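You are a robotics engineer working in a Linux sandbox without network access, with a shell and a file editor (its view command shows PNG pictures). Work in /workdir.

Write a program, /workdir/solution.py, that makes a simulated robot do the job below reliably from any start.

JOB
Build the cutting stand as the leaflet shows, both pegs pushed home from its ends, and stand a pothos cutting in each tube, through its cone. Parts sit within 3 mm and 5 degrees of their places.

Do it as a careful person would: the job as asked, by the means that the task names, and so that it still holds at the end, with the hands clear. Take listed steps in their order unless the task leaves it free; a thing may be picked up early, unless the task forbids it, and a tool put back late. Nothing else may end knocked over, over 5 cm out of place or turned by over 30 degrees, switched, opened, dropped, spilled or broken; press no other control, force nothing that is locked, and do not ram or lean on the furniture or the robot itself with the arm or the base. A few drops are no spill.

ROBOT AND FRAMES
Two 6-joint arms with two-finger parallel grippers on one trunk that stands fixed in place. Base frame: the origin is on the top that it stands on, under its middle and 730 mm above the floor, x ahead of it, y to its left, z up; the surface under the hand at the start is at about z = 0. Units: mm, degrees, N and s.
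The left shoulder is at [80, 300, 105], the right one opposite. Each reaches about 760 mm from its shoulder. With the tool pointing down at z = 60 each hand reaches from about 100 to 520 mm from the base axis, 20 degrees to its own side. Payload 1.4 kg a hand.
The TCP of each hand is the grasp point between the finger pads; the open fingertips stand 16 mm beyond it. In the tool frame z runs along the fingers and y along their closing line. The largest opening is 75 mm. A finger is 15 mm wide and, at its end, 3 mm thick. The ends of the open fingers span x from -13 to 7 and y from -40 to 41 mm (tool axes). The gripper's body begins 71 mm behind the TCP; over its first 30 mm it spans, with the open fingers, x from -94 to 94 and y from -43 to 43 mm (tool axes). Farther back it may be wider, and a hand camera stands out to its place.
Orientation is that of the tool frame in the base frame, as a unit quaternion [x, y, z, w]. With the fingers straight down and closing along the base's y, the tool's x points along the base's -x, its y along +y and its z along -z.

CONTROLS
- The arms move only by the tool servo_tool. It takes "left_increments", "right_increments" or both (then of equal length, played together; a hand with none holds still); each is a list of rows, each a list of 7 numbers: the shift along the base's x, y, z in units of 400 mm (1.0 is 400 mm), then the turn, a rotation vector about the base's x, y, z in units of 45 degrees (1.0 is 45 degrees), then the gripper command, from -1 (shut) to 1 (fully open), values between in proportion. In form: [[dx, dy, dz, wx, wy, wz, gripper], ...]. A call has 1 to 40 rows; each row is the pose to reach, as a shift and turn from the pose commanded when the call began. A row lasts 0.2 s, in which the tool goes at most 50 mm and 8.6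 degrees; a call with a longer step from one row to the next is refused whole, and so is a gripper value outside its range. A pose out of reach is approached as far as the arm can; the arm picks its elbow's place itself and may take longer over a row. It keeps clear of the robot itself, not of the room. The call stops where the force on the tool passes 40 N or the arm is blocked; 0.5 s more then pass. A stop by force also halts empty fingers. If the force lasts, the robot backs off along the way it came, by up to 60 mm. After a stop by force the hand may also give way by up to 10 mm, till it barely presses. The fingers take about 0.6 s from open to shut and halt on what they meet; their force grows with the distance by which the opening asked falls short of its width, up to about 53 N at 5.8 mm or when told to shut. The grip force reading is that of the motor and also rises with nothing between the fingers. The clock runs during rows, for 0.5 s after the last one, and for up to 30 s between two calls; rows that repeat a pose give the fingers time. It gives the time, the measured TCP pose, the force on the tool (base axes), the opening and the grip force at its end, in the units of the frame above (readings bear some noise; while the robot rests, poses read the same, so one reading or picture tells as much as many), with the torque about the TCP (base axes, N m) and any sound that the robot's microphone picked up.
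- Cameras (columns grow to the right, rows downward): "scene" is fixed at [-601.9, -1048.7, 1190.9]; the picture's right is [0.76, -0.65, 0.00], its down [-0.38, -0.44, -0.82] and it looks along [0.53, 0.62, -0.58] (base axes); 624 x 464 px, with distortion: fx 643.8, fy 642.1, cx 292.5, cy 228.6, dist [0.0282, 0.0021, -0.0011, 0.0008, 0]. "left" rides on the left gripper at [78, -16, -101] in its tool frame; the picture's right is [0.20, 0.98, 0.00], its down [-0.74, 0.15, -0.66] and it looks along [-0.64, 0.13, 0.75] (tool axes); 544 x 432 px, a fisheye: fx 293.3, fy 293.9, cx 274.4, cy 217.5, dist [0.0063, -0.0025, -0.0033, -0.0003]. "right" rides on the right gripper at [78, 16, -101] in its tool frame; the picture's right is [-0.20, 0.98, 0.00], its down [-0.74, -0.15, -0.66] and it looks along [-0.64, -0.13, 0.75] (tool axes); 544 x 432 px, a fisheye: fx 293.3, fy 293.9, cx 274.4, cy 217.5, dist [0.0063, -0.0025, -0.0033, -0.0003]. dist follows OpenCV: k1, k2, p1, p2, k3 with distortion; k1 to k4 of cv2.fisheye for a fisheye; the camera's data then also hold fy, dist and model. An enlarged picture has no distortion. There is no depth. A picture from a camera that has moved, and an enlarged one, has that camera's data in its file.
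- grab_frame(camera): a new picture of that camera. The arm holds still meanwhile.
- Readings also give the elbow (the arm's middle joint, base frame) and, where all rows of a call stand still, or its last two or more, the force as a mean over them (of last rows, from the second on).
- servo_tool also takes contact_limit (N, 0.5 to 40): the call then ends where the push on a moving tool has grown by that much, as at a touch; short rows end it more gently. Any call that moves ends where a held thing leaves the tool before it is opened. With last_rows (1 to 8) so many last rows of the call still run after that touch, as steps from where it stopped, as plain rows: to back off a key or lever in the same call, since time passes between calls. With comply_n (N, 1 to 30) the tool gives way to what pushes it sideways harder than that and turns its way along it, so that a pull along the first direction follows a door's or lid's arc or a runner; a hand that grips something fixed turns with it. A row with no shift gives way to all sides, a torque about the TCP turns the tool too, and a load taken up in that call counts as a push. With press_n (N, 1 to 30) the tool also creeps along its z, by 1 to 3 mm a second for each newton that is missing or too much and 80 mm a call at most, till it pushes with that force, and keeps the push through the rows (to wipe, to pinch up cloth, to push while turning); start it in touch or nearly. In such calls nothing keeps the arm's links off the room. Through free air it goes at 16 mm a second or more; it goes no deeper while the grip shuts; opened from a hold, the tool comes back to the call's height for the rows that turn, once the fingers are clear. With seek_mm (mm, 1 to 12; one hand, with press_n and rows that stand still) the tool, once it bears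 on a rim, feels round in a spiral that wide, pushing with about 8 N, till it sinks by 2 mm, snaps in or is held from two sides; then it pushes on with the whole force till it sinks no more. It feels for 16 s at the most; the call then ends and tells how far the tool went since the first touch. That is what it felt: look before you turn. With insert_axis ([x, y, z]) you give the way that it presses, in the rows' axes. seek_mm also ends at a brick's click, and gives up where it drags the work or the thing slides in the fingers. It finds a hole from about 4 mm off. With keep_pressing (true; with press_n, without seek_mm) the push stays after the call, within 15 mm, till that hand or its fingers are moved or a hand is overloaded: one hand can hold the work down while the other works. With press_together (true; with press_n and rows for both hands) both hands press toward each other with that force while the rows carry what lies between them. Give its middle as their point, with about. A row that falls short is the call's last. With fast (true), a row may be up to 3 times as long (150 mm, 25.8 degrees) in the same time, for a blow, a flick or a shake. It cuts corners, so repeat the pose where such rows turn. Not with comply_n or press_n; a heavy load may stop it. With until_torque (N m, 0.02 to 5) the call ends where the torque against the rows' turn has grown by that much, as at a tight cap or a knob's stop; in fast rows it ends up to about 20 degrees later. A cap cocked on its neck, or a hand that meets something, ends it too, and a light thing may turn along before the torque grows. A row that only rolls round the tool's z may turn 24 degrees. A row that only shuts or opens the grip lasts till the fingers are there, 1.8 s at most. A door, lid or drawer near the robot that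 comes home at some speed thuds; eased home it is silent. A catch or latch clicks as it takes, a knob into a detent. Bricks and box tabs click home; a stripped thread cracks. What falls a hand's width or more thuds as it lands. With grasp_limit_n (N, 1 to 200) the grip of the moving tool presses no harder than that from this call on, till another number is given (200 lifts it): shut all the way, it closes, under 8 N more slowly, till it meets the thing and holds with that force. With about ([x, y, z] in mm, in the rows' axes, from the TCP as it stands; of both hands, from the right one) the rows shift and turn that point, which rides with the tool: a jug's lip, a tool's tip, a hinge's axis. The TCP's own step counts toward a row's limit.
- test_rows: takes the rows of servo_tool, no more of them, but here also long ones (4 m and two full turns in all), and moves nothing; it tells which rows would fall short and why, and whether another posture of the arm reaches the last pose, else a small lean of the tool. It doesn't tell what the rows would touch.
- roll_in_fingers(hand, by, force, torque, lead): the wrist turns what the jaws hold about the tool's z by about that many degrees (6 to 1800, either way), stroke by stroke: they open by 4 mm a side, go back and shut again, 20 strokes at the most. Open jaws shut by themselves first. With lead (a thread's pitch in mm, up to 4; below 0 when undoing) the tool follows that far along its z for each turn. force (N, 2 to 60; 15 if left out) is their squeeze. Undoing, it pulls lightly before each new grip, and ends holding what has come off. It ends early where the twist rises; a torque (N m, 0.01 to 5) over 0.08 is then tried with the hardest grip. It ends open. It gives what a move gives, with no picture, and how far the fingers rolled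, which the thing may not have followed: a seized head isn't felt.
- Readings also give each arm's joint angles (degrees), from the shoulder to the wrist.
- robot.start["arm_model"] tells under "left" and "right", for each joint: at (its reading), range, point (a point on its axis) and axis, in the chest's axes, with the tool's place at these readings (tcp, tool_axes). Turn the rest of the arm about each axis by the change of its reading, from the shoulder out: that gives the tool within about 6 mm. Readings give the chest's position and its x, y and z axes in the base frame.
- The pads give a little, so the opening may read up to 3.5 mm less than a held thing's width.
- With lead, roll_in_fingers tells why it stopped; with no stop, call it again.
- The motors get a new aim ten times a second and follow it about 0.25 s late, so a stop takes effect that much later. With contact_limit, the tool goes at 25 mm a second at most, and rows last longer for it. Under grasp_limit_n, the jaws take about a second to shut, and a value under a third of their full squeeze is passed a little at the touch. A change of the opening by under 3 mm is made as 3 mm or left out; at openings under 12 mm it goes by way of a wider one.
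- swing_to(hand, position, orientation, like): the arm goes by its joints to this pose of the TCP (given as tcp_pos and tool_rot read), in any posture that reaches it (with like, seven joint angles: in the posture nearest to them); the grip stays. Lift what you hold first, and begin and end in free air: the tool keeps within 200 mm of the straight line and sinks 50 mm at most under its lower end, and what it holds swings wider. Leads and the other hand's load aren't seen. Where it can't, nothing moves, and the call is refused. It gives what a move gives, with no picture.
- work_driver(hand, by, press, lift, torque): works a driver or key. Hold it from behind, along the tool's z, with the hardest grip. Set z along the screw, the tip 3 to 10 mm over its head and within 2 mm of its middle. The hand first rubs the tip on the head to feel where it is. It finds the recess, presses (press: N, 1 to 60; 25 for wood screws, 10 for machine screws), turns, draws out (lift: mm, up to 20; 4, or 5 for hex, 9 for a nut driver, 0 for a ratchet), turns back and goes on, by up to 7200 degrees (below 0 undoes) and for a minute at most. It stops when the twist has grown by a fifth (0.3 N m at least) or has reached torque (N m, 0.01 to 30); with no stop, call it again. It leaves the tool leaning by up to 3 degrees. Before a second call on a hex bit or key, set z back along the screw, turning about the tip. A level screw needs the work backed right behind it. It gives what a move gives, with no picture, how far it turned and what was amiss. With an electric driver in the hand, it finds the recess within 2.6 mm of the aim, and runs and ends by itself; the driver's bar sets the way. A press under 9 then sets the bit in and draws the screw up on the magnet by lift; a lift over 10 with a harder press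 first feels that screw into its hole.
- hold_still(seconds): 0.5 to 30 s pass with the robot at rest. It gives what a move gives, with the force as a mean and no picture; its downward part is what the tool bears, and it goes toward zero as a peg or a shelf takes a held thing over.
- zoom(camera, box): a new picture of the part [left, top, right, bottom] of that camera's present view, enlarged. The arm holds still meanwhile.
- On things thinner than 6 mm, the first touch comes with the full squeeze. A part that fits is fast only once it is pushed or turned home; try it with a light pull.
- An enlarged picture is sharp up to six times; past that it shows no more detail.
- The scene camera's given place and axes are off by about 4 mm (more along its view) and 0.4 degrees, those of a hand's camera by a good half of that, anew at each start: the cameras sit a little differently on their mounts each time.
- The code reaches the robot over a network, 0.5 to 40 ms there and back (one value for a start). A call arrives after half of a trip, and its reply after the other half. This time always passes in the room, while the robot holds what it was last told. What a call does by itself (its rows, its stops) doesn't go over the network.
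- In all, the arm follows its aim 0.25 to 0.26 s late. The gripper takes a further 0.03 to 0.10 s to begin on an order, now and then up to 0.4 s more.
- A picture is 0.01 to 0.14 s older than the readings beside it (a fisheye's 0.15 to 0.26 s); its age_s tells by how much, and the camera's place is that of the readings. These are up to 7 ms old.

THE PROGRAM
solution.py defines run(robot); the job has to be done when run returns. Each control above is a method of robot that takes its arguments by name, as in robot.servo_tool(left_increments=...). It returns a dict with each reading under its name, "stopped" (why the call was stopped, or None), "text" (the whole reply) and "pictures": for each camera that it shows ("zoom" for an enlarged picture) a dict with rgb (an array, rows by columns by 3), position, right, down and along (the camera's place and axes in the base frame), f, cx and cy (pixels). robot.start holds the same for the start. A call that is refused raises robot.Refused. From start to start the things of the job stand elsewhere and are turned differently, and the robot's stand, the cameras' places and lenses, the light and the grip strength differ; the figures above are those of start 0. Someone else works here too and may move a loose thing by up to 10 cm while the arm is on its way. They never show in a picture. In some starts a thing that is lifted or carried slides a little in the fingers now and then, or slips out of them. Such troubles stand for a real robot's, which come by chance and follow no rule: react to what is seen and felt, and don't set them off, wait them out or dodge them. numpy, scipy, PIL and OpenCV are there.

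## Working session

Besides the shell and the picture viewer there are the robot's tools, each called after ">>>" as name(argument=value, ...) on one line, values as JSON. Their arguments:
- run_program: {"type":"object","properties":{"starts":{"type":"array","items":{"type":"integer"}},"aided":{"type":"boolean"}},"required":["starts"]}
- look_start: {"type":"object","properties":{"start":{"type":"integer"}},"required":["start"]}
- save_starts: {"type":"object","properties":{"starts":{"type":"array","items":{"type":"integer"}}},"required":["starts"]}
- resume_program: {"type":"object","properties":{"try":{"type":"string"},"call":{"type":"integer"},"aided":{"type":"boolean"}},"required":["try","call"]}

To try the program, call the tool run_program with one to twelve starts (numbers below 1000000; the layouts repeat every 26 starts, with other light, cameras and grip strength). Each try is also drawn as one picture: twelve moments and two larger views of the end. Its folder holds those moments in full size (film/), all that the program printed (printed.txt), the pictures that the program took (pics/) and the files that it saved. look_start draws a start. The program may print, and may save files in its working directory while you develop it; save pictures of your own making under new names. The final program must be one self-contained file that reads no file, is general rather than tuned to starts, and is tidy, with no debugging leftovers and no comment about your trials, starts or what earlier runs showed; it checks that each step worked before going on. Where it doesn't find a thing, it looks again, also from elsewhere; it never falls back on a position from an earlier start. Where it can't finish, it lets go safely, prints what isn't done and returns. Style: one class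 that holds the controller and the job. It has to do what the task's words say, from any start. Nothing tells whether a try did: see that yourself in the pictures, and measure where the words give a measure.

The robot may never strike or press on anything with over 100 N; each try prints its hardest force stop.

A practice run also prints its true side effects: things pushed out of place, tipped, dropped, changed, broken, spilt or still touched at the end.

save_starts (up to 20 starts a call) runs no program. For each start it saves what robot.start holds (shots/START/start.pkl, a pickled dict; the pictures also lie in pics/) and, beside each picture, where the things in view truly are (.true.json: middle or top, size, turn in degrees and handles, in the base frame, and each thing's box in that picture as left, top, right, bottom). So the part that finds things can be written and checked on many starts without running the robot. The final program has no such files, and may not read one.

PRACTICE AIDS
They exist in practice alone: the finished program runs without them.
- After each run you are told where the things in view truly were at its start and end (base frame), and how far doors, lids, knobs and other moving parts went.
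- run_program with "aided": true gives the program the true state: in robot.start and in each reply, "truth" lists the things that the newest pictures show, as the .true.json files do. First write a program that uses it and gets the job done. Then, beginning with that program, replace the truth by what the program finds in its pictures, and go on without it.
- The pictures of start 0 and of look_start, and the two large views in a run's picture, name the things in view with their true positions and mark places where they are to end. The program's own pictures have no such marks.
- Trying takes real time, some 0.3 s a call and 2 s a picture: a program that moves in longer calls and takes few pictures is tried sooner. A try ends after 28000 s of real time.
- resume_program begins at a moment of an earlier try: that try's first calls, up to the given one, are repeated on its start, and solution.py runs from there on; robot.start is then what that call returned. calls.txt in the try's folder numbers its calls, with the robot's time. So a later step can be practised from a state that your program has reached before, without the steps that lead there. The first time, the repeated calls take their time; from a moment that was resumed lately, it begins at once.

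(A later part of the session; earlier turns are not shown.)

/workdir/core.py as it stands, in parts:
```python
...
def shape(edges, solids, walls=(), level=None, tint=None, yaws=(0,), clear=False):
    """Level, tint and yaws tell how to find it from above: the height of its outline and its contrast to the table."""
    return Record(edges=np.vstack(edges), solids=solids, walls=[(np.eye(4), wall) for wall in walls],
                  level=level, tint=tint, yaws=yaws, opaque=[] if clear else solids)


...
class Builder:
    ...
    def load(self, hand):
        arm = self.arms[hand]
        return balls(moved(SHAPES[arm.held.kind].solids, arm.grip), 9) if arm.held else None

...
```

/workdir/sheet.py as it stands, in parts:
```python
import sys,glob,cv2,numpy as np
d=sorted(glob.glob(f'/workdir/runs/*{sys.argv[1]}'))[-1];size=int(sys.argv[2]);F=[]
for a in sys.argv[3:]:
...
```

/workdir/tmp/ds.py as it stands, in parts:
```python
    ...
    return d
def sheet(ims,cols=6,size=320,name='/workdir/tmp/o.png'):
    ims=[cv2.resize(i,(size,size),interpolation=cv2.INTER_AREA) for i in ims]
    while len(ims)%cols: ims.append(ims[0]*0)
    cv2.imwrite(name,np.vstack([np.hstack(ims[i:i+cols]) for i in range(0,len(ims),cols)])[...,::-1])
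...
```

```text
 2652 s  The left hand brings the cutting at (721, 397) to a better place.
 2723 s  cutting step: the fingers missed the cutting
 2746 s  The left hand brings the cutting at (728, 404) to its seat.
 2966 s  The stand is built and the cuttings stand in it.

start 249: the program ran to its end; ended at 3397 s after 1306 calls; force stops 0; side effects: none; picture: runs/039_start249/film.png
truly, at the start (base frame, mm): walnut base board middle [403.0, -56.0, 12.0], turned -90.0 degrees; walnut rail middle [309.0, -43.0, 8.0], turned -89.0 degrees; walnut upright middle [596.0, -325.0, 64.0], turned -104.0 degrees; walnut upright middle [582.0, -384.0, 64.0], turned -104.0 degrees; locking peg middle [278.0, -315.0, 9.0], turned -41.0 degrees; glass tube middle [433.0, 476.0, 53.0], turned -37.0 degrees; ceramic cone middle [392.0, -312.0, 15.0], turned 159.0 degrees; pothos cutting middle [594.0, 438.0, 15.0], turned -51.0 degrees; glass tube middle [260.0, 478.0, 53.0], turned -51.0 degrees; ceramic cone middle [301.0, -384.0, 15.0], turned -154.0 degrees; pothos cutting middle [602.0, 263.0, 16.0], turned 115.0 degrees; glass tube middle [342.0, 196.0, 53.0], turned -44.0 degrees; ceramic cone middle [429.0, -539.0, 15.0], turned -11.0 degrees; pothos cutting middle [421.0, 303.0, 7.0], turned -11.0 degrees; glass tube middle [240.0, 350.0, 53.0], turned 161.0 degrees; ceramic cone middle [299.0, -516.0, 15.0], turned -146.0 degrees
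truly, at the end (base frame, mm): walnut base board middle [402.0, -56.0, 12.0], turned -90.0 degrees; walnut rail middle [402.0, -55.0, 94.0], turned -90.0 degrees; walnut upright middle [401.0, 117.0, 66.0], turned 90.0 degrees; locking peg middle [401.0, 121.0, 110.0], turned 90.0 degrees; walnut upright middle [403.0, -228.0, 66.0], turned -90.0 degrees; locking peg middle [403.0, -232.0, 110.0], turned -89.0 degrees; brass name plate middle [367.0, -56.0, 30.0], turned -90.0 degrees; glass tube middle [401.0, -19.0, 71.0], turned -113.0 degrees; ceramic cone middle [401.0, 53.0, 126.0], turned 144.0 degrees; pothos cutting middle [426.0, 69.0, 133.0], turned -55.0 degrees; glass tube middle [402.0, 52.0, 71.0], turned -127.0 degrees; ceramic cone middle [401.0, -19.0, 126.0], turned -94.0 degrees; pothos cutting middle [389.0, -137.0, 133.0], turned 24.0 degrees; glass tube middle [402.0, -164.0, 71.0], turned -89.0 degrees; ceramic cone middle [402.0, -164.0, 126.0], turned 33.0 degrees; pothos cutting middle [430.0, -80.0, 133.0], turned -69.0 degrees
 upright at (581, -391) to its seat.
  574 s  The right hand brings the upright at (596, -333) to a better place.
  655 s  The left hand brings the upright at (192, 58) to its seat.
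  738 s  The right hand brings the rail at (313, -47) to a better place.
  797 s  The left hand brings the rail at (208, -49) to its seat.
  926 s  The right hand brings the peg at (281, -319) to its seat.
 1053 s  The left hand brings the peg at (211, 205) to its seat.
 1175 s  The right hand brings the plate at (563, -464) to its seat.
 1266 s  The right hand brings the tube at (349, 190) to its seat.
 1378 s  The left hand brings the tube at (250, 347) to its seat.
 1457 s  The left hand brings the tube at (443, 469) to its seat.
 1540 s  The left hand brings the tube at (271, 471) to its seat.
 1621 s  The right hand brings the cone at (427, -546) to its seat.
 1681 s  The right hand brings the cone at (298, -521) to its seat.
 1739 s  The right hand brings the cone at (302, -389) to its seat.
 1804 s  The right hand brings the cone at (395, -318) to its seat.
 1921 s  The left hand brings the cutting at (409, 179) to its seat.
 2083 s  The left hand brings the cutting at (574, 139) to its seat.
 2138 s  cutting step: the fingers missed the cutting
 2186 s  The left hand brings the cutting at (376, 445) to its seat.
 2374 s  The left hand brings the cutting at (577, 544) to its seat.
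 2617 s  The left hand brings the cutting at (564, 152) to a better place.
 2657 s  cutting step: the cutting is not where it was
 2685 s  The left hand brings the cutting at (564, 151) to a better place.
 2724 s  cutting step: the cutting is not where it was
 2747 s  The left hand brings the cutting at (564, 153) to a better place.
 2783 s  cutting step: the cutting is not where it was
 2806 s  The left hand brings the cutting at (564, 152) to a better place.
 2842 s  cutting step: the cutting is not where it was
 2873 s  The left hand brings the cutting at (565, 152) to a better place.
 2905 s  cutting step: the cutting is not where it was
 2932 s  The left hand brings the cutting at (564, 152) to a better place.
 2975 s  cutting step: the cutting is not where it was
 2998 s  The left hand brings the cutting at (564, 152) to a better place.
 3031 s  cutting step: the cutting is not where it was
 3114 s  The left hand brings the cutting at (534, 178) to a better place.
 3230 s  The left hand brings the cutting at (116, 53) to its seat.
 3397 s  The stand is built and the cuttings stand in it.

start 250: the program ran to its end; ended at 1109 s after 454 calls; force stops 0; side effects: none; picture: runs/039_start250/film.png
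truly, at the start (base frame, mm): walnut base board middle [421.0, -263.0, 12.0], turned -92.0 degrees; walnut rail middle [197.0, -318.0, 8.0], turned 99.0 degrees; walnut upright middle [507.0, -572.0, 64.0], turned -89.0 degrees; locking peg middle [193.0, -56.0, 9.0], turned -146.0 degrees; walnut upright middle [508.0, -632.0, 64.0], turned -89.0 degrees; locking peg middle [695.0, -569.0, 9.0], turned -129.0 degrees; brass name plate middle [510.0, -707.0, 28.0], turned -89.0 degrees; glass tube middle [191.0, 118.0, 53.0], turned -118.0 degrees; ceramic cone middle [167.0, -585.0, 15.0], turned -134.0 degrees; pothos cutting middle [305.0, 156.0, 2.0], turned 136.0 degrees; glass tube middle [268.0, 10.0, 53.0], turned 1.0 degrees; ceramic cone middle [247.0, -701.0, 15.0], turned 112.0 degrees; pothos cutting middle [407.0, 292.0, 15.0], turned 48.0 degrees; glass tube middle [302.0, 200.0, 53.0], turned -111.0 degrees; ceramic cone middle [321.0, -501.0, 15.0], turned -20.0 degrees; pothos cutting middle [593.0, 133.0, 50.0], turned -79.0 degrees
truly, at the end (base frame, mm): walnut base board middle [420.0, -262.0, 12.0], turned -92.0 degrees; walnut rail middle [421.0, -262.0, 94.0], turned 88.0 degrees; walnut upright middle [427.0, -90.0, 66.0], turned -92.0 degrees; locking peg middle [427.0, -86.0, 110.0], turned 88.0 degrees; walnut upright middle [414.0, -434.0, 66.0], turned -92.0 degrees; locking peg middle [693.0, -560.0, 9.0], turned -134.0 degrees; brass name plate middle [510.0, -706.0, 28.0], turned -89.0 degrees; glass tube middle [191.0, 118.0, 53.0], turned -118.0 degrees; ceramic cone middle [167.0, -585.0, 15.0], turned -134.0 degrees; pothos cutting middle [305.0, 156.0, 2.0], turned 136.0 degrees; glass tube middle [268.0, 10.0, 53.0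], turned 1.0 degrees; ceramic cone middle [247.0, -701.0, 15.0], turned 112.0 degrees; pothos cutting middle [407.0, 292.0, 15.0], turned 48.0 degrees; glass tube middle [302.0, 200.0, 53.0], turned -111.0 degrees; ceramic cone middle [321.0, -501.0, 15.0], turned -20.0 degrees; pothos cutting middle [593.0, 133.0, 50.0], turned -79.0 degrees
  473 s  The right hand brings the upright at (494, -634) to its seat.
  559 s  The right hand brings the upright at (494, -574) to its seat.
  649 s  The right hand brings the rail at (191, -319) to its seat.
  755 s  The right hand brings the peg at (190, -57) to a better place.
  811 s  The right hand brings the peg at (289, -323) to its seat.
  926 s  peg step: no peg can be brought to its seat
  926 s  peg step: no peg can be brought to its seat
  926 s  peg step: no peg can be brought to its seat
  926 s  peg step: no peg can be brought to its seat
  926 s  peg step: no peg can be brought to its seat
  926 s  peg step: no peg can be brought to its seat
 1073 s  peg step: no peg can be brought to its seat
 1073 s  peg step: no peg can be brought to its seat
 1073 s  peg step: no peg can be brought to its seat
 1073 s  peg step: no peg can be brought to its seat
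 1073 s  peg step: no peg can be brought to its seat
 1109 s  Not done: 1 x peg, 1 x plate, 4 x tube, 4 x cone, 4 x cutting

start 251: the program ran to its end; ended at 2527 s after 1003 calls; force stops 0; side effects: none; picture: runs/039_start251/film.png
truly, at the start (base frame, mm): walnut base board middle [443.0, -68.0, 12.0], turned -84.0 degrees; walnut rail middle [302.0, 23.0, 8.0], turned -98.0 degrees; walnut upright middle [572.0, -332.0, 64.0], turned -67.0 degrees; locking peg middle [183.0, 159.0, 9.0], turned -23.0 degrees; walnut upright middle [595.0, -387.0, 64.0], turned -67.0 degrees; locking peg middle [355.0, -456.0, 9.0], turned 107.0 degrees; brass name plate middle [625.0, -455.0, 28.0], turned -67.0 degrees; glass tube middle [607.0, 213.0, 53.0], turned 75.0 degrees; ceramic cone middle [295.0, -261.0, 15.0], turned -127.0 degrees; pothos cutting middle [449.0, 345.0, 15.0], turned -62.0 degrees; glass tube middle [595.0, 302.0, 53.0], turned 139.0 degrees; ceramic cone middle [454.0, -550.0, 15.0], turned 44.0 degrees; pothos cutting middle [394.0, 471.0, 15.0], turned -125.0 degrees; glass tube middle [429.0, 199.0, 53.0], turned -69.0 degrees; ceramic cone middle [370.0, -345.0, 15.0], turned 63.0 degrees; pothos cutting middle [582.0, 465.0, 15.0], turned 113.0 degrees
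truly, at the end (base frame, mm): walnut base board middle [442.0, -68.0, 12.0], turned -84.0 degrees; walnut rail middle [442.0, -68.0, 94.0], turned -84.0 degrees; walnut upright middle [424.0, 103.0, 66.0], turned -84.0 degrees; locking peg middle [424.0, 107.0, 110.0], turned 96.0 degrees; walnut upright middle [460.0, -239.0, 66.0], turned -84.0 degrees; locking peg middle [461.0, -243.0, 110.0], turned -84.0 degrees; brass name plate middle [408.0, -72.0, 30.0], turned -84.0 degrees; glass tube middle [446.0, -103.0, 71.0], turned 96.0 degrees; ceramic cone middle [439.0, -32.0, 126.0], turned -90.0 degrees; pothos cutting middle [465.0, -17.0, 133.0], turned -61.0 degrees; glass tube middle [439.0, -33.0, 71.0], turned 101.0 degrees; ceramic cone middle [452.0, -175.0, 126.0], turned 92.0 degrees; pothos cutting middle [419.0, 68.0, 132.0], turned 23.0 degrees; glass tube middle [453.0, -175.0, 71.0], turned -107.0 degrees; ceramic cone middle [446.0, -103.0, 126.0], turned 86.0 degrees; pothos cutting middle [473.0, -89.0, 133.0], turned -63.0 degrees
  363 s  The right hand brings the upright at (592, -374) to its seat.
  466 s  The right hand brings the upright at (567, -319) to its seat.
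  549 s  The left hand brings the rail at (292, 29) to its seat.
  669 s  The right hand brings the peg at (354, -448) to its seat.
  801 s  The left hand brings the peg at (171, 163) to its seat.
  933 s  The right hand brings the plate at (622, -442) to its seat.
 1029 s  The right hand brings the tube at (416, 206) to its seat.
 1102 s  The left hand brings the tube at (593, 223) to its seat.
 1203 s  The left hand brings the tube at (581, 312) to its seat.
 1298 s  The left hand brings the tube at (314, 356) to its seat.
 1377 s  The right hand brings the cone at (456, -542) to its seat.
 1463 s  The right hand brings the cone at (367, -339) to its seat.
 1536 s  The right hand brings the cone at (291, -258) to its seat.
 1602 s  The left hand brings the cone at (136, -178) to its seat.
 1711 s  The left hand brings the cutting at (487, 211) to its seat.
 1924 s  The left hand brings the cutting at (563, 357) to its seat.
 2133 s  The left hand brings the cutting at (424, 471) to its seat.
 2315 s  The left hand brings the cutting at (477, 538) to its seat.
 2527 s  The stand is built and the cuttings stand in it.

start 252: the program ran to its end; ended at 793 s after 349 calls; force stops 0; side effects: none; picture: runs/039_start252/film.png
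truly, at the start (base frame, mm): walnut base board middle [398.0, -251.0, 12.0], turned -90.0 degrees; walnut rail middle [293.0, -242.0, 8.0], turned -89.0 degrees; walnut upright middle [541.0, -557.0, 64.0], turned -88.0 degrees; locking peg middle [292.0, 176.0, 9.0], turned -70.0 degrees; walnut upright middle [542.0, -617.0, 64.0], turned -88.0 degrees; locking peg middle [335.0, -565.0, 9.0], turned 125.0 degrees; brass name plate middle [545.0, -692.0, 28.0], turned -88.0 degrees; glass tube middle [586.0, 12.0, 53.0], turned 43.0 degrees; ceramic cone middle [105.0, -496.0, 15.0], turned 174.0 degrees; pothos cutting middle [529.0, 181.0, 15.0], turned 131.0 degrees; glass tube middle [245.0, 29.0, 53.0], turned -95.0 degrees; ceramic cone middle [172.0, -479.0, 15.0], turned 161.0 degrees; pothos cutting middle [343.0, 141.0, 15.0], turned 0.0 degrees; glass tube middle [451.0, 340.0, 53.0], turned 121.0 degrees; ceramic cone middle [429.0, -636.0, 15.0], turned -57.0 degrees; pothos cutting middle [371.0, 21.0, 20.0], turned 42.0 degrees
truly, at the end (base frame, mm): walnut base board middle [398.0, -251.0, 12.0], turned -90.0 degrees; walnut rail middle [313.0, -241.0, 8.0], turned -91.0 degrees; walnut upright middle [397.0, -79.0, 66.0], turned -90.0 degrees; locking peg middle [292.0, 176.0, 9.0], turned -70.0 degrees; walnut upright middle [399.0, -423.0, 66.0], turned -90.0 degrees; locking peg middle [335.0, -565.0, 9.0], turned 125.0 degrees; brass name plate middle [545.0, -692.0, 28.0], turned -88.0 degrees; glass tube middle [586.0, 12.0, 53.0], turned 43.0 degrees; ceramic cone middle [105.0, -496.0, 15.0], turned 174.0 degrees; pothos cutting middle [529.0, 181.0, 15.0], turned 131.0 degrees; glass tube middle [245.0, 29.0, 53.0], turned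 -95.0 degrees; pothos cutting middle [343.0, 141.0, 15.0], turned -1.0 degrees; glass tube middle [451.0, 340.0, 53.0], turned 121.0 degrees; ceramic cone middle [429.0, -636.0, 15.0], turned -57.0 degrees; pothos cutting middle [172.0, 73.0, 20.0], turned 7.0 degrees; glass tube middle [160.0, -160.0, 53.0], turned 145.0 degrees
  353 s  The right hand brings the cutting at (272, 84) to a better place.
  448 s  The right hand brings the upright at (517, -628) to its seat.
  538 s  The right hand brings the upright at (517, -568) to its seat.
  623 s  The right hand brings the rail at (278, -251) to its seat.
  656 s  rail step: the rail slipped out of the right hand
  758 s  rail step: no rail can be brought to its seat
  758 s  rail step: no rail can be brought to its seat
  758 s  rail step: no rail can be brought to its seat
  758 s  rail step: no rail can be brought to its seat
  758 s  rail step: no rail can be brought to its seat
  758 s  rail step: no rail can be brought to its seat
  758 s  rail step: no rail can be brought to its seat
  758 s  rail step: no rail can be brought to its seat
  793 s  Not done: 1 x rail, 2 x peg, 1 x plate, 4 x tube, 4 x cone, 4 x cutting

start 253: the program ran to its end; ended at 4775 s after 2239 calls; force stops 1, the hardest at 40 N; side effects: pc rail is still touched; pc post1 is still touched; picture: runs/039_start253/film.png
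truly, at the start (base frame, mm): walnut base board middle [387.0, 13.0, 12.0], turned -92.0 degrees; walnut rail middle [288.0, 0.0, 8.0], turned -90.0 degrees; walnut upright middle [539.0, -266.0, 64.0], turned -90.0 degrees; locking peg middle [169.0, 136.0, 9.0], turned 1.0 degrees; walnut upright middle [539.0, -326.0, 64.0], turned -90.0 degrees; locking peg middle [247.0, -454.0, 9.0], turned 159.0 degrees; brass name plate middle [539.0, -401.0, 28.0], turned -90.0 degrees; glass tube middle [383.0, 463.0, 53.0], turned -4.0 degrees; ceramic cone middle [431.0, -261.0, 15.0], turned 78.0 degrees; pothos cutting middle [390.0, 320.0, 2.0], turned 37.0 degrees; glass tube middle [211.0, 292.0, 53.0], turned -99.0 degrees; ceramic cone middle [468.0, -500.0, 15.0], turned 12.0 degrees; pothos cutting middle [389.0, 587.0, 15.0], turned -106.0 degrees; glass tube middle [590.0, 405.0, 53.0], turned 32.0 degrees; ceramic cone middle [176.0, -162.0, 15.0], turned -63.0 degrees; pothos cutting middle [304.0, 367.0, 2.0], turned -88.0 degrees
truly, at the end (base frame, mm): walnut base board middle [385.0, 14.0, 12.0], turned -92.0 degrees; walnut rail middle [235.0, 255.0, 62.0], turned -164.0 degrees; walnut upright middle [407.0, 273.0, 33.0], turned -164.0 degrees; locking peg middle [452.0, 345.0, 9.0], turned -134.0 degrees; walnut upright middle [79.0, 180.0, 80.0], turned -164.0 degrees; brass name plate middle [538.0, -401.0, 28.0], turned -90.0 degrees; glass tube middle [524.0, 553.0, 53.0], turned -3.0 degrees; ceramic cone middle [431.0, -261.0, 15.0], turned 78.0 degrees; pothos cutting middle [373.0, 381.0, 7.0], turned 17.0 degrees; glass tube middle [210.0, 292.0, 53.0], turned -99.0 degrees; ceramic cone middle [468.0, -500.0, 15.0], turned 12.0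 degrees; pothos cutting middle [389.0, 587.0, 15.0], turned -106.0 degrees; glass tube middle [590.0, 405.0, 53.0], turned 32.0 degrees; pothos cutting middle [272.0, 415.0, 2.0], turned -90.0 degrees; glass tube middle [195.0, 9.0, 53.0], turned 92.0 degrees; ceramic cone middle [406.0, -356.0, 15.0], turned -37.0 degrees
  439 s  The right hand brings the upright at (532, -322) to its seat.
  523 s  The right hand brings the upright at (532, -262) to its seat.
  605 s  The left hand brings the rail at (279, -0) to its seat.
  742 s  The right hand brings the peg at (243, -453) to its seat.
  858 s  The left hand brings the peg at (158, 135) to its seat.
  956 s  peg step: the left arm was stopped: stopped in row 1 (left hand): the force on the tool passed its limit at 40 N (the readings are from after the stop); the commanded pose is now the measured one
 1395 s  peg step: the board cannot be found
 1796 s  peg step: the board cannot be found
 2190 s  peg step: the board cannot be found
 2582 s  peg step: the board cannot be found
 2981 s  peg step: the board cannot be found
 3359 s  peg step: the board cannot be found
 3728 s  peg step: the board cannot be found
 4129 s  peg step: the board cannot be found
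 4538 s  peg step: the board cannot be found
 4673 s  The left hand brings the tube at (370, 465) to a better place.
 4768 s  peg step: a cutting is not where it was
 4775 s  Not done: 1 x peg, 1 x plate, 4 x tube, 4 x cone, 4 x cutting

start 254: the program ran to its end; ended at 3022 s after 1213 calls; force stops 0; side effects: none; picture: runs/039_start254/film.png
truly, at the start (base frame, mm): walnut base board middle [413.0, -150.0, 12.0], turned -90.0 degrees; walnut rail middle [197.0, -154.0, 8.0], turned -81.0 degrees; walnut upright middle [445.0, -446.0, 64.0], turned -84.0 degrees; locking peg middle [307.0, 207.0, 9.0], turned 116.0 degrees; walnut upright middle [451.0, -506.0, 64.0], turned -84.0 degrees; locking peg middle [329.0, -186.0, 9.0], turned -116.0 degrees; brass name plate middle [458.0, -581.0, 28.0], turned -84.0 degrees; glass tube middle [412.0, 261.0, 53.0], turned -1.0 degrees; ceramic cone middle [569.0, -578.0, 15.0], turned -111.0 degrees; pothos cutting middle [334.0, 330.0, 20.0], turned -85.0 degrees; glass tube middle [451.0, 344.0, 53.0], turned 107.0 degrees; ceramic cone middle [275.0, -457.0, 15.0], turned -139.0 degrees; pothos cutting middle [649.0, 275.0, 15.0], turned 92.0 degrees; glass tube middle [408.0, 164.0, 53.0], turned -175.0 degrees; ceramic cone middle [89.0, -470.0, 15.0], turned -5.0 degrees; pothos cutting middle [305.0, 50.0, 20.0], turned 105.0 degrees
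truly, at the end (base frame, mm): walnut base board middle [413.0, -151.0, 12.0], turned -90.0 degrees; walnut rail middle [412.0, -150.0, 94.0], turned 90.0 degrees; walnut upright middle [413.0, 22.0, 66.0], turned -90.0 degrees; locking peg middle [413.0, 26.0, 110.0], turned 89.0 degrees; walnut upright middle [412.0, -323.0, 66.0], turned -90.0 degrees; locking peg middle [412.0, -327.0, 110.0], turned -91.0 degrees; glass tube middle [412.0, -114.0, 71.0], turned -31.0 degrees; ceramic cone middle [412.0, -259.0, 126.0], turned -83.0 degrees; pothos cutting middle [387.0, -25.0, 133.0], turned 55.0 degrees; glass tube middle [412.0, -42.0, 71.0], turned 61.0 degrees; ceramic cone middle [412.0, -114.0, 126.0], turned -66.0 degrees; pothos cutting middle [397.0, -88.0, 133.0], turned 29.0 degrees; glass tube middle [413.0, -187.0, 71.0], turned 153.0 degrees; ceramic cone middle [412.0, -187.0, 126.0], turned 37.0 degrees; pothos cutting middle [382.0, -258.0, 133.0], turned 86.0 degrees; glass tube middle [413.0, -259.0, 71.0], turned -59.0 degrees
  384 s  The right hand brings the cutting at (192, 1) to a better place.
  485 s  The right hand brings the upright at (427, -515) to its seat.
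  571 s  The right hand brings the upright at (424, -455) to its seat.
  661 s  The right hand brings the rail at (185, -155) to its seat.
  807 s  The left hand brings the peg at (305, 202) to its seat.
  964 s  The right hand brings the peg at (316, -192) to a better place.
 1037 s  The right hand brings the peg at (259, -361) to its seat.
 1162 s  The right hand brings the plate at (432, -589) to its seat.
 1243 s  The right hand brings the tube at (141, 145) to its seat.
 1315 s  The right hand brings the tube at (407, 156) to its seat.
 1393 s  The left hand brings the tube at (415, 252) to its seat.
 1469 s  The left hand brings the tube at (454, 332) to its seat.
 1545 s  The right hand brings the cone at (546, -592) to its seat.
 1623 s  The right hand brings the cone at (67, -468) to its seat.
 1685 s  The right hand brings the cone at (254, -461) to its seat.
 1743 s  The right hand brings the cone at (347, -441) to its seat.
 1808 s  The right hand brings the cutting at (265, -122) to its seat.
 2033 s  The left hand brings the cutting at (681, 344) to its seat.
 2082 s  cutting step: the fingers missed the cutting
 2129 s  The left hand brings the cutting at (600, 150) to its seat.
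 2179 s  cutting step: the fingers missed the cutting
 2232 s  The left hand brings the cutting at (450, 349) to its seat.
 2400 s  The left hand brings the cutting at (691, 333) to a better place.
 2484 s  cutting step: the fingers missed the cutting
 2513 s  The left hand brings the cutting at (637, 370) to its seat.
 2684 s  The left hand brings the cutting at (589, 161) to a better place.
 2830 s  The left hand brings the cutting at (264, 151) to its seat.
 3022 s  The stand is built and the cuttings stand in it.

start 255: the program ran to its end; ended at 3362 s after 1459 calls; force stops 0; side effects: none; picture: runs/039_start255/film.png
truly, at the start (base frame, mm): walnut base board middle [432.0, -71.0, 12.0], turned -91.0 degrees; walnut rail middle [210.0, -23.0, 8.0], turned -82.0 degrees; walnut upright middle [555.0, -340.0, 64.0], turned -75.0 degrees; locking peg middle [321.0, 31.0, 9.0], turned 33.0 degrees; walnut upright middle [571.0, -398.0, 64.0], turned -75.0 degrees; locking peg middle [229.0, -350.0, 9.0], turned 153.0 degrees; brass name plate middle [590.0, -470.0, 28.0], turned -75.0 degrees; glass tube middle [300.0, 234.0, 53.0], turned -41.0 degrees; ceramic cone middle [316.0, -267.0, 15.0], turned 167.0 degrees; pothos cutting middle [458.0, 526.0, 15.0], turned -120.0 degrees; glass tube middle [182.0, 242.0, 53.0], turned -44.0 degrees; ceramic cone middle [355.0, -514.0, 15.0], turned -84.0 degrees; pothos cutting middle [316.0, 406.0, 19.0], turned -79.0 degrees; glass tube middle [363.0, 247.0, 53.0], turned 171.0 degrees; ceramic cone middle [414.0, -332.0, 15.0], turned -22.0 degrees; pothos cutting middle [250.0, 444.0, 20.0], turned -166.0 degrees
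truly, at the end (base frame, mm): walnut base board middle [431.0, -70.0, 12.0], turned -92.0 degrees; walnut rail middle [431.0, -70.0, 94.0], turned -92.0 degrees; walnut upright middle [435.0, 102.0, 66.0], turned -92.0 degrees; locking peg middle [457.0, 116.0, 110.0], turned 92.0 degrees; walnut upright middle [426.0, -242.0, 66.0], turned -92.0 degrees; locking peg middle [425.0, -248.0, 110.0], turned -92.0 degrees; brass name plate middle [590.0, -470.0, 28.0], turned -75.0 degrees; glass tube middle [300.0, 234.0, 53.0], turned -41.0 degrees; ceramic cone middle [316.0, -267.0, 15.0], turned 167.0 degrees; pothos cutting middle [458.0, 526.0, 15.0], turned -120.0 degrees; glass tube middle [182.0, 242.0, 53.0], turned -44.0 degrees; ceramic cone middle [355.0, -514.0, 15.0], turned -84.0 degrees; pothos cutting middle [316.0, 406.0, 19.0], turned -79.0 degrees; glass tube middle [363.0, 247.0, 53.0], turned 171.0 degrees; ceramic cone middle [414.0, -332.0, 15.0], turned -22.0 degrees; pothos cutting middle [250.0, 444.0, 20.0], turned -166.0 degrees
  321 s  The right hand brings the upright at (579, -396) to its seat.
  420 s  The right hand brings the upright at (564, -338) to its seat.
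  489 s  The right hand brings the rail at (220, -19) to its seat.
  671 s  The right hand brings the peg at (239, -346) to its seat.
  790 s  The right hand brings the peg at (332, 34) to its seat.
  932 s  peg step: the peg is not home yet
 1422 s  peg step: the peg cannot be found
 2004 s  peg step: the peg cannot be found
 2428 s  peg step: the peg cannot be found
 2886 s  peg step: the peg cannot be found
 3345 s  peg step: no peg can be brought to its seat
 3345 s  peg step: no peg can be brought to its seat
 3345 s  peg step: no peg can be brought to its seat
 3345 s  peg step: no peg can be brought to its seat
 3345 s  peg step: no peg can be brought to its seat
 3345 s  peg step: no peg can be brought to its seat
 3362 s  Not done: 1 x peg, 1 x plate, 4 x tube, 4 x cone, 4 x cutting

start 256: the program ran to its end; ended at 2941 s after 1137 calls; force stops 0; side effects: none; picture: runs/039_start256/film.png
truly, at the start (base frame, mm): walnut base board middle [353.0, -215.0, 12.0], turned -92.0 degrees; walnut rail middle [186.0, -194.0, 8.0], turned -94.0 degrees; walnut upright middle [492.0, -459.0, 64.0], turned -94.0 degrees; locking peg middle [344.0, 340.0, 9.0], turned 131.0 degrees; walnut upright middle [488.0, -519.0, 64.0], turned -94.0 degrees; locking peg middle [259.0, -209.0, 9.0], turned -76.0 degrees; brass name plate middle [483.0, -594.0, 28.0], turned -94.0 degrees; glass tube middle [582.0, 56.0, 53.0], turned -34.0 degrees; ceramic cone middle [68.0, -463.0, 15.0], turned -153.0 degrees; pothos cutting middle [459.0, 432.0, 20.0], turned 73.0 degrees; glass tube middle [240.0, 211.0, 53.0], turned -58.0 degrees; ceramic cone middle [351.0, -690.0, 15.0], turned -44.0 degrees; pothos cutting middle [401.0, 151.0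, 20.0], turned 0.0 degrees; glass tube middle [213.0, 114.0, 53.0], turned 154.0 degrees; ceramic cone middle [586.0, -535.0, 15.0], turned -124.0 degrees; pothos cutting middle [548.0, 265.0, 15.0], turned 16.0 degrees
truly, at the end (base frame, mm): walnut base board middle [353.0, -215.0, 12.0], turned -93.0 degrees; walnut rail middle [353.0, -215.0, 94.0], turned 88.0 degrees; walnut upright middle [360.0, -44.0, 66.0], turned -92.0 degrees; locking peg middle [360.0, -39.0, 110.0], turned 88.0 degrees; walnut upright middle [345.0, -387.0, 66.0], turned -92.0 degrees; locking peg middle [345.0, -392.0, 110.0], turned -92.0 degrees; brass name plate middle [317.0, -213.0, 30.0], turned -93.0 degrees; glass tube middle [351.0, -251.0, 71.0], turned -49.0 degrees; ceramic cone middle [357.0, -107.0, 126.0], turned -93.0 degrees; pothos cutting middle [382.0, -90.0, 133.0], turned -55.0 degrees; glass tube middle [357.0, -107.0, 71.0], turned -105.0 degrees; ceramic cone middle [348.0, -322.0, 126.0], turned 0.0 degrees; pothos cutting middle [379.0, -240.0, 133.0], turned -69.0 degrees; glass tube middle [355.0, -179.0, 71.0], turned 109.0 degrees; ceramic cone middle [351.0, -250.0, 126.0], turned -95.0 degrees; pothos cutting middle [383.0, -170.0, 133.0], turned -73.0 degrees
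  371 s  The right hand brings the upright at (501, -503) to its seat.
  455 s  The right hand brings the upright at (503, -443) to its seat.
  534 s  The right hand brings the rail at (192, -187) to its seat.
  659 s  The right hand brings the peg at (265, -200) to its seat.
  796 s  The left hand brings the peg at (335, 351) to its seat.
  906 s  The right hand brings the plate at (499, -578) to its seat.
  951 s  plate step: the plate slipped out of the right hand
  974 s  The right hand brings the plate at (500, -580) to its seat.
 1057 s  The right hand brings the tube at (326, 72) to its seat.
 1129 s  The left hand brings the tube at (583, 72) to its seat.
 1294 s  The right hand brings the tube at (211, 122) to its seat.
 1379 s  The right hand brings the tube at (235, 219) to its seat.
 1460 s  The right hand brings the cone at (372, -678) to its seat.
 1526 s  The right hand brings the cone at (602, -516) to its seat.
 1596 s  The right hand brings the cone at (374, -481) to its seat.
 1660 s  The right hand brings the cone at (83, -459) to its seat.
 1676 s  cone step: the cone is not where it was
 1769 s  The right hand brings the cone at (106, -521) to its seat.
 1896 s  The left hand brings the cutting at (374, 277) to its seat.
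 2116 s  The left hand brings the cutting at (424, 297) to its seat.
 2325 s  The left hand brings the cutting at (331, 458) to its seat.
 2387 s  cutting step: the cutting slipped out of the left hand
 2423 s  The left hand brings the cutting at (659, 183) to a better place.
 2512 s  cutting step: the fingers missed the cutting
 2537 s  The left hand brings the cutting at (658, 183) to a better place.
 2615 s  cutting step: the fingers missed the cutting
 2639 s  The left hand brings the cutting at (659, 182) to a better place.
 2760 s  The left hand brings the cutting at (265, 227) to its seat.
 2941 s  The stand is built and the cuttings stand in it.

start 257: the program ran to its end; ended at 2453 s after 1014 calls; force stops 0; side effects: none; picture: runs/039_start257/film.png
truly, at the start (base frame, mm): walnut base board middle [362.0, -75.0, 12.0], turned -89.0 degrees; walnut rail middle [259.0, -51.0, 8.0], turned -89.0 degrees; walnut upright middle [469.0, -307.0, 64.0], turned -89.0 degrees; locking peg middle [220.0, 298.0, 9.0], turned -26.0 degrees; walnut upright middle [470.0, -367.0, 64.0], turned -89.0 degrees; locking peg middle [190.0, -438.0, 9.0], turned -114.0 degrees; brass name plate middle [472.0, -442.0, 28.0], turned -89.0 degrees; glass tube middle [131.0, 30.0, 53.0], turned 152.0 degrees; ceramic cone middle [565.0, -331.0, 15.0], turned 68.0 degrees; pothos cutting middle [409.0, 381.0, 15.0], turned -127.0 degrees; glass tube middle [216.0, 224.0, 53.0], turned 24.0 degrees; ceramic cone middle [87.0, -57.0, 15.0], turned 34.0 degrees; pothos cutting middle [334.0, 544.0, 15.0], turned 33.0 degrees; glass tube middle [446.0, 37.0, 53.0], turned -90.0 degrees; ceramic cone middle [359.0, -419.0, 15.0], turned -64.0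 degrees; pothos cutting middle [296.0, 223.0, 21.0], turned -61.0 degrees
truly, at the end (base frame, mm): walnut base board middle [362.0, -73.0, 12.0], turned -90.0 degrees; walnut rail middle [361.0, -74.0, 94.0], turned -89.0 degrees; walnut upright middle [360.0, 99.0, 66.0], turned -89.0 degrees; locking peg middle [360.0, 104.0, 110.0], turned 91.0 degrees; walnut upright middle [363.0, -245.0, 66.0], turned -90.0 degrees; locking peg middle [363.0, -251.0, 110.0], turned -89.0 degrees; brass name plate middle [327.0, -73.0, 30.0], turned -90.0 degrees; glass tube middle [363.0, -181.0, 71.0], turned 90.0 degrees; ceramic cone middle [360.0, -37.0, 126.0], turned 54.0 degrees; pothos cutting middle [355.0, 65.0, 132.0], turned 9.0 degrees; glass tube middle [361.0, -38.0, 71.0], turned -5.0 degrees; ceramic cone middle [361.0, 36.0, 126.0], turned -71.0 degrees; pothos cutting middle [390.0, -103.0, 133.0], turned -78.0 degrees; glass tube middle [361.0, -109.0, 71.0], turned -105.0 degrees; ceramic cone middle [363.0, -182.0, 126.0], turned -2.0 degrees; pothos cutting middle [340.0, -55.0, 137.0], turned 128.0 degrees
  297 s  The right hand brings the upright at (456, -366) to its seat.
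  396 s  The right hand brings the upright at (454, -306) to its seat.
  471 s  The right hand brings the rail at (246, -51) to its seat.
  582 s  The right hand brings the peg at (176, -438) to its seat.
  687 s  The left hand brings the peg at (209, 300) to its seat.
  822 s  The right hand brings the plate at (457, -441) to its seat.
  906 s  The right hand brings the tube at (119, 32) to its seat.
  980 s  The right hand brings the tube at (435, 36) to its seat.
 1054 s  The right hand brings the tube at (205, 226) to its seat.
 1132 s  The left hand brings the tube at (257, 394) to its seat.
 1209 s  The right hand brings the cone at (345, -420) to its seat.
 1226 s  cone step: the cone is not where it was
 1327 s  The right hand brings the cone at (252, -357) to its seat.
 1396 s  The right hand brings the cone at (552, -330) to its seat.
 1480 s  The right hand brings the cone at (74, -55) to its seat.
 1556 s  The right hand brings the cone at (256, -435) to its seat.
 1649 s  The left hand brings the cutting at (476, 175) to its seat.
 1914 s  The left hand brings the cutting at (207, 529) to its seat.
 2081 s  The right hand brings the cutting at (393, 263) to its seat.
 2257 s  The left hand brings the cutting at (501, 437) to its seat.
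 2453 s  The stand is built and the cuttings stand in it.
```

```bash
cd /workdir; ls runs/039_start253 | head; ls runs/039_start253/pics | wc -l; ls runs/039_start253/pics | sed -n 1,6p; grep -n -m3 "" runs/039_start253/calls.txt | cut -c1-250; awk '$0 ~ /9[0-5][0-9]\.[0-9] s/' runs/039_start253/calls.txt | cut -c1-200 | head -60
```

```text
calls.txt
film
film.png
pics
printed.txt
solution.py
1350
000_left.json
000_left.png
000_right.json
000_right.png
000_scene.json
000_scene.png
1:1 3.8 s servo_tool
2:2 7.3 s servo_tool
3:3 11.3 s servo_tool
398 901.8 s servo_tool
399 901.8 s zoom
400 902.1 s zoom
401 904.1 s servo_tool
402 908.0 s servo_tool
403 911.9 s servo_tool
404 916.5 s servo_tool
405 919.6 s servo_tool
406 922.7 s servo_tool
407 925.9 s servo_tool
408 926.8 s servo_tool
409 928.3 s servo_tool
410 930.7 s servo_tool
411 934.6 s servo_tool
412 934.6 s zoom
413 935.1 s zoom
414 937.0 s servo_tool
415 941.8 s servo_tool
416 945.7 s servo_tool
417 945.7 s zoom
418 948.1 s servo_tool
419 952.0 s servo_tool
420 955.1 s servo_tool
421 956.0 s servo_tool
422 958.2 s servo_tool
858 1905.6 s servo_tool
859 1906.6 s hold_still
860 1906.6 s zoom
861 1909.0 s servo_tool
862 1910.0 s hold_still
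863 1910.0 s zoom
864 1918.4 s servo_tool
865 1919.4 s hold_still
866 1919.4 s zoom
867 1927.4 s servo_tool
868 1928.1 s servo_tool
869 1934.3 s servo_tool
870 1935.3 s hold_still
871 1935.3 s zoom
872 1937.5 s servo_tool
873 1938.5 s hold_still
874 1938.5 s zoom
875 1945.3 s servo_tool
876 1946.3 s hold_still
877 1946.3 s zoom
878 1949.1 s servo_tool
879 1950.1 s hold_still
880 1950.2 s zoom
881 1952.3 s servo_tool
882 1953.3 s hold_still
883 1953.4 s zoom
1354 2902.0 s servo_tool
1355 2903.0 s hold_still
1356 2903.0 s zoom
1357 2909.6 s servo_tool
1358 2910.6 s hold_still
1359 2910.6 s zoom
1360 2918.4 s servo_tool
1361 2921.9 s servo_tool
1362 2922.9 s hold_still
```

```bash
cd /workdir && cat > pics.py <<'EOF'
import sys,glob,cv2,json,numpy as np
d=sorted(glob.glob(f'/workdir/runs/*{sys.argv[1]}'))[-1];size=int(sys.argv[2]);F=[]
for a in sys.argv[3:]:
    r=[int(x) for x in a.split('-')]
    for n in range(r[0],r[-1]+1): F+=sorted(glob.glob(f'{d}/pics/{n:03d}_*.png'))
I=[]
for f in F:
    im=cv2.imread(f);j=json.load(open(f[:-4]+'.json'))
    u=[j['right'][2],j['down'][2]];im=np.ascontiguousarray(np.rot90(im,int(np.round(np.arctan2(u[0],-u[1])/np.pi*2))%4))
    k=size/max(im.shape[:2]);im=cv2.resize(im,None,fx=k,fy=k,interpolation=cv2.INTER_AREA);o=np.zeros((size,size,3),np.uint8);o[:im.shape[0],:im.shape[1]]=im
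    cv2.putText(o,f.split('/')[-1][:-4],(4,18),0,.6,(0,255,255),2);I.append(o)
c=min(len(I),1650//size)
while len(I)%c: I.append(I[0]*0)
cv2.imwrite('/workdir/tmp/o.png',np.vstack([np.hstack(I[i:i+c]) for i in range(0,len(I),c)]));print(len(F))
EOF
sed -n 383,426p runs/039_start253/calls.txt | awk '{printf "%s:%s:%s ", $1,$2,substr($4,1,4)} END{print ""}'; ls runs/039_start253/pics | grep png | awk -F_ '$1>=385 && $1<=450' | tr '\n' ' '; python3 pics.py 039_start253 400 385-440
```

```text
383:859.1:zoom 384:861.7:serv 385:865.9:serv 386:870.8:serv 387:874.8:serv 388:874.8:zoom 389:877.0:serv 390:880.9:serv 391:882.4:serv 392:886.4:serv 393:888.3:serv 394:889.8:serv 395:891.5:serv 396:891.6:zoom 397:897.8:serv 398:901.8:serv 399:901.8:zoom 400:902.1:zoom 401:904.1:serv 402:908.0:serv 403:911.9:serv 404:916.5:serv 405:919.6:serv 406:922.7:serv 407:925.9:serv 408:926.8:serv 409:928.3:serv 410:930.7:serv 411:934.6:serv 412:934.6:zoom 413:935.1:zoom 414:937.0:serv 415:941.8:serv 416:945.7:serv 417:945.7:zoom 418:948.1:serv 419:952.0:serv 420:955.1:serv 421:956.0:serv 422:958.2:serv 423:961.8:serv 424:962.8:hold 425:962.9:zoom 426:965.4:serv 
389_zoom.png 399_zoom.png 402_zoom.png 403_zoom.png 416_zoom.png 417_zoom.png 421_zoom.png 431_zoom.png 432_zoom.png 438_zoom.png 446_zoom.png 449_zoom.png 450_zoom.png 10
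```

View /workdir/tmp/o.png

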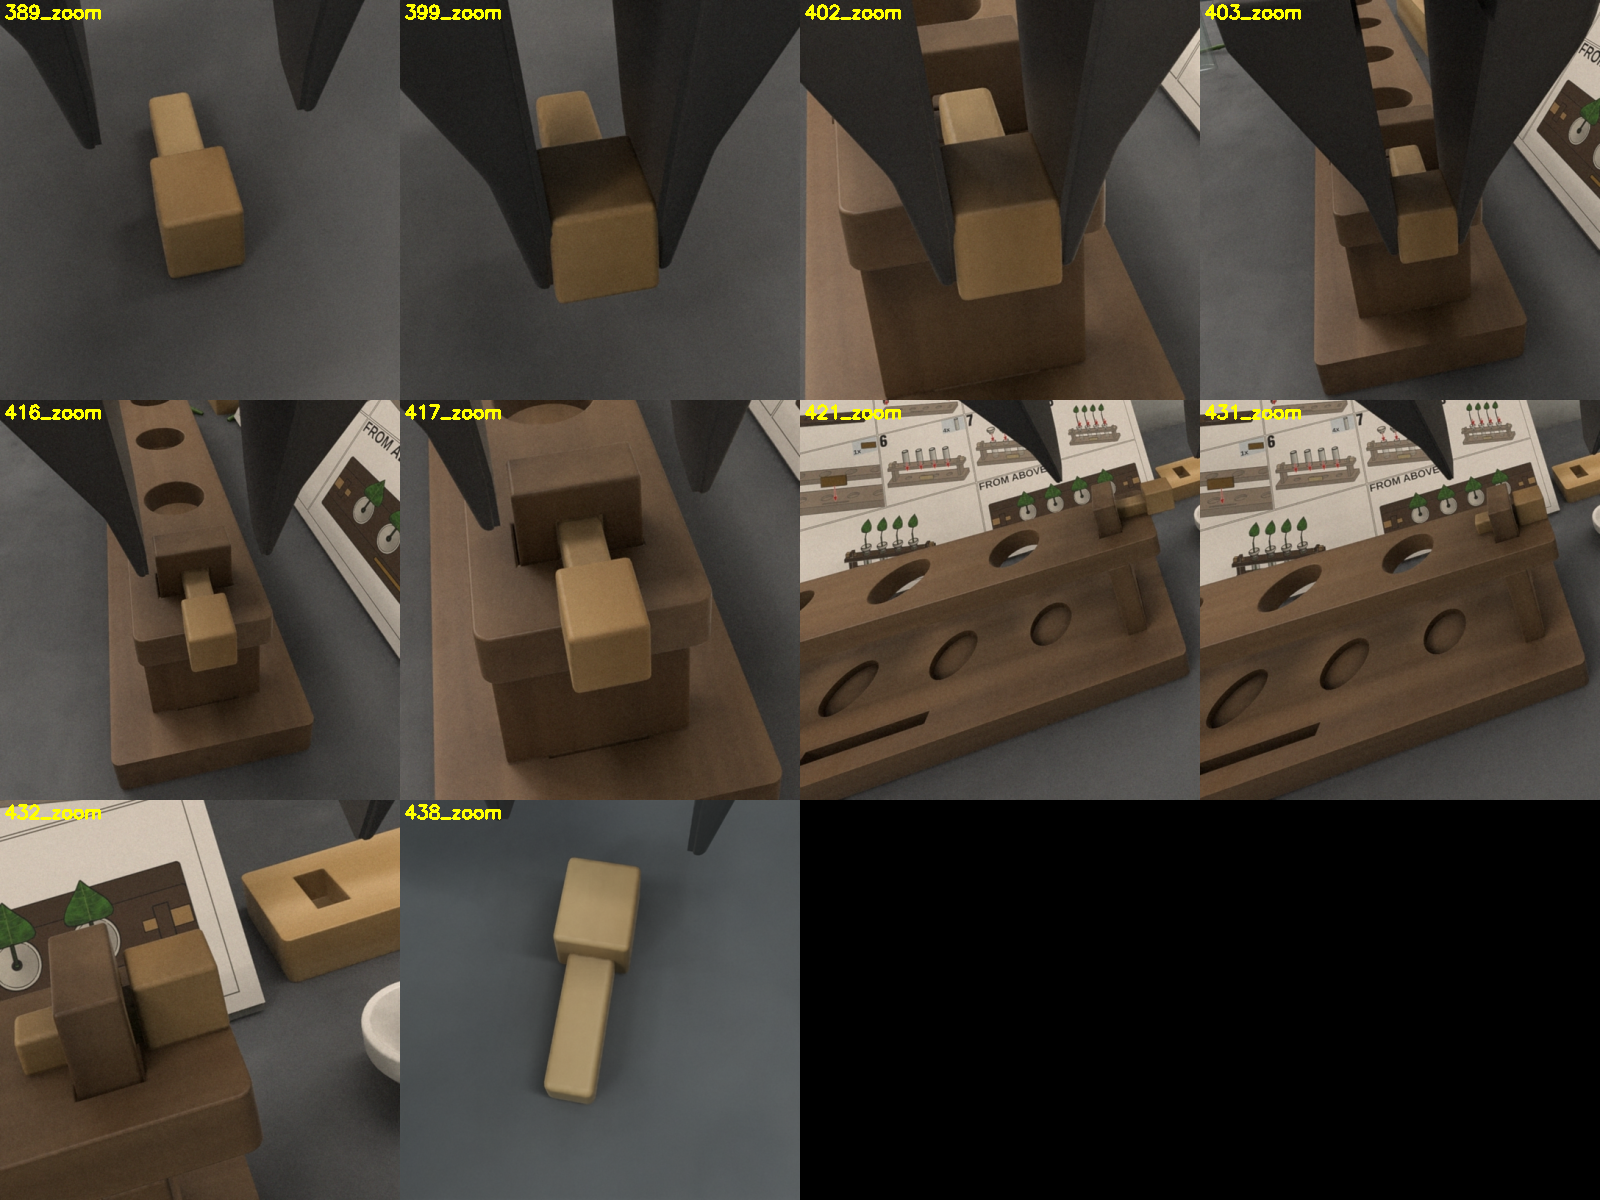

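```bash
cd /workdir && python3 pics.py 039_start253 400 446-495
```

```text
12
```

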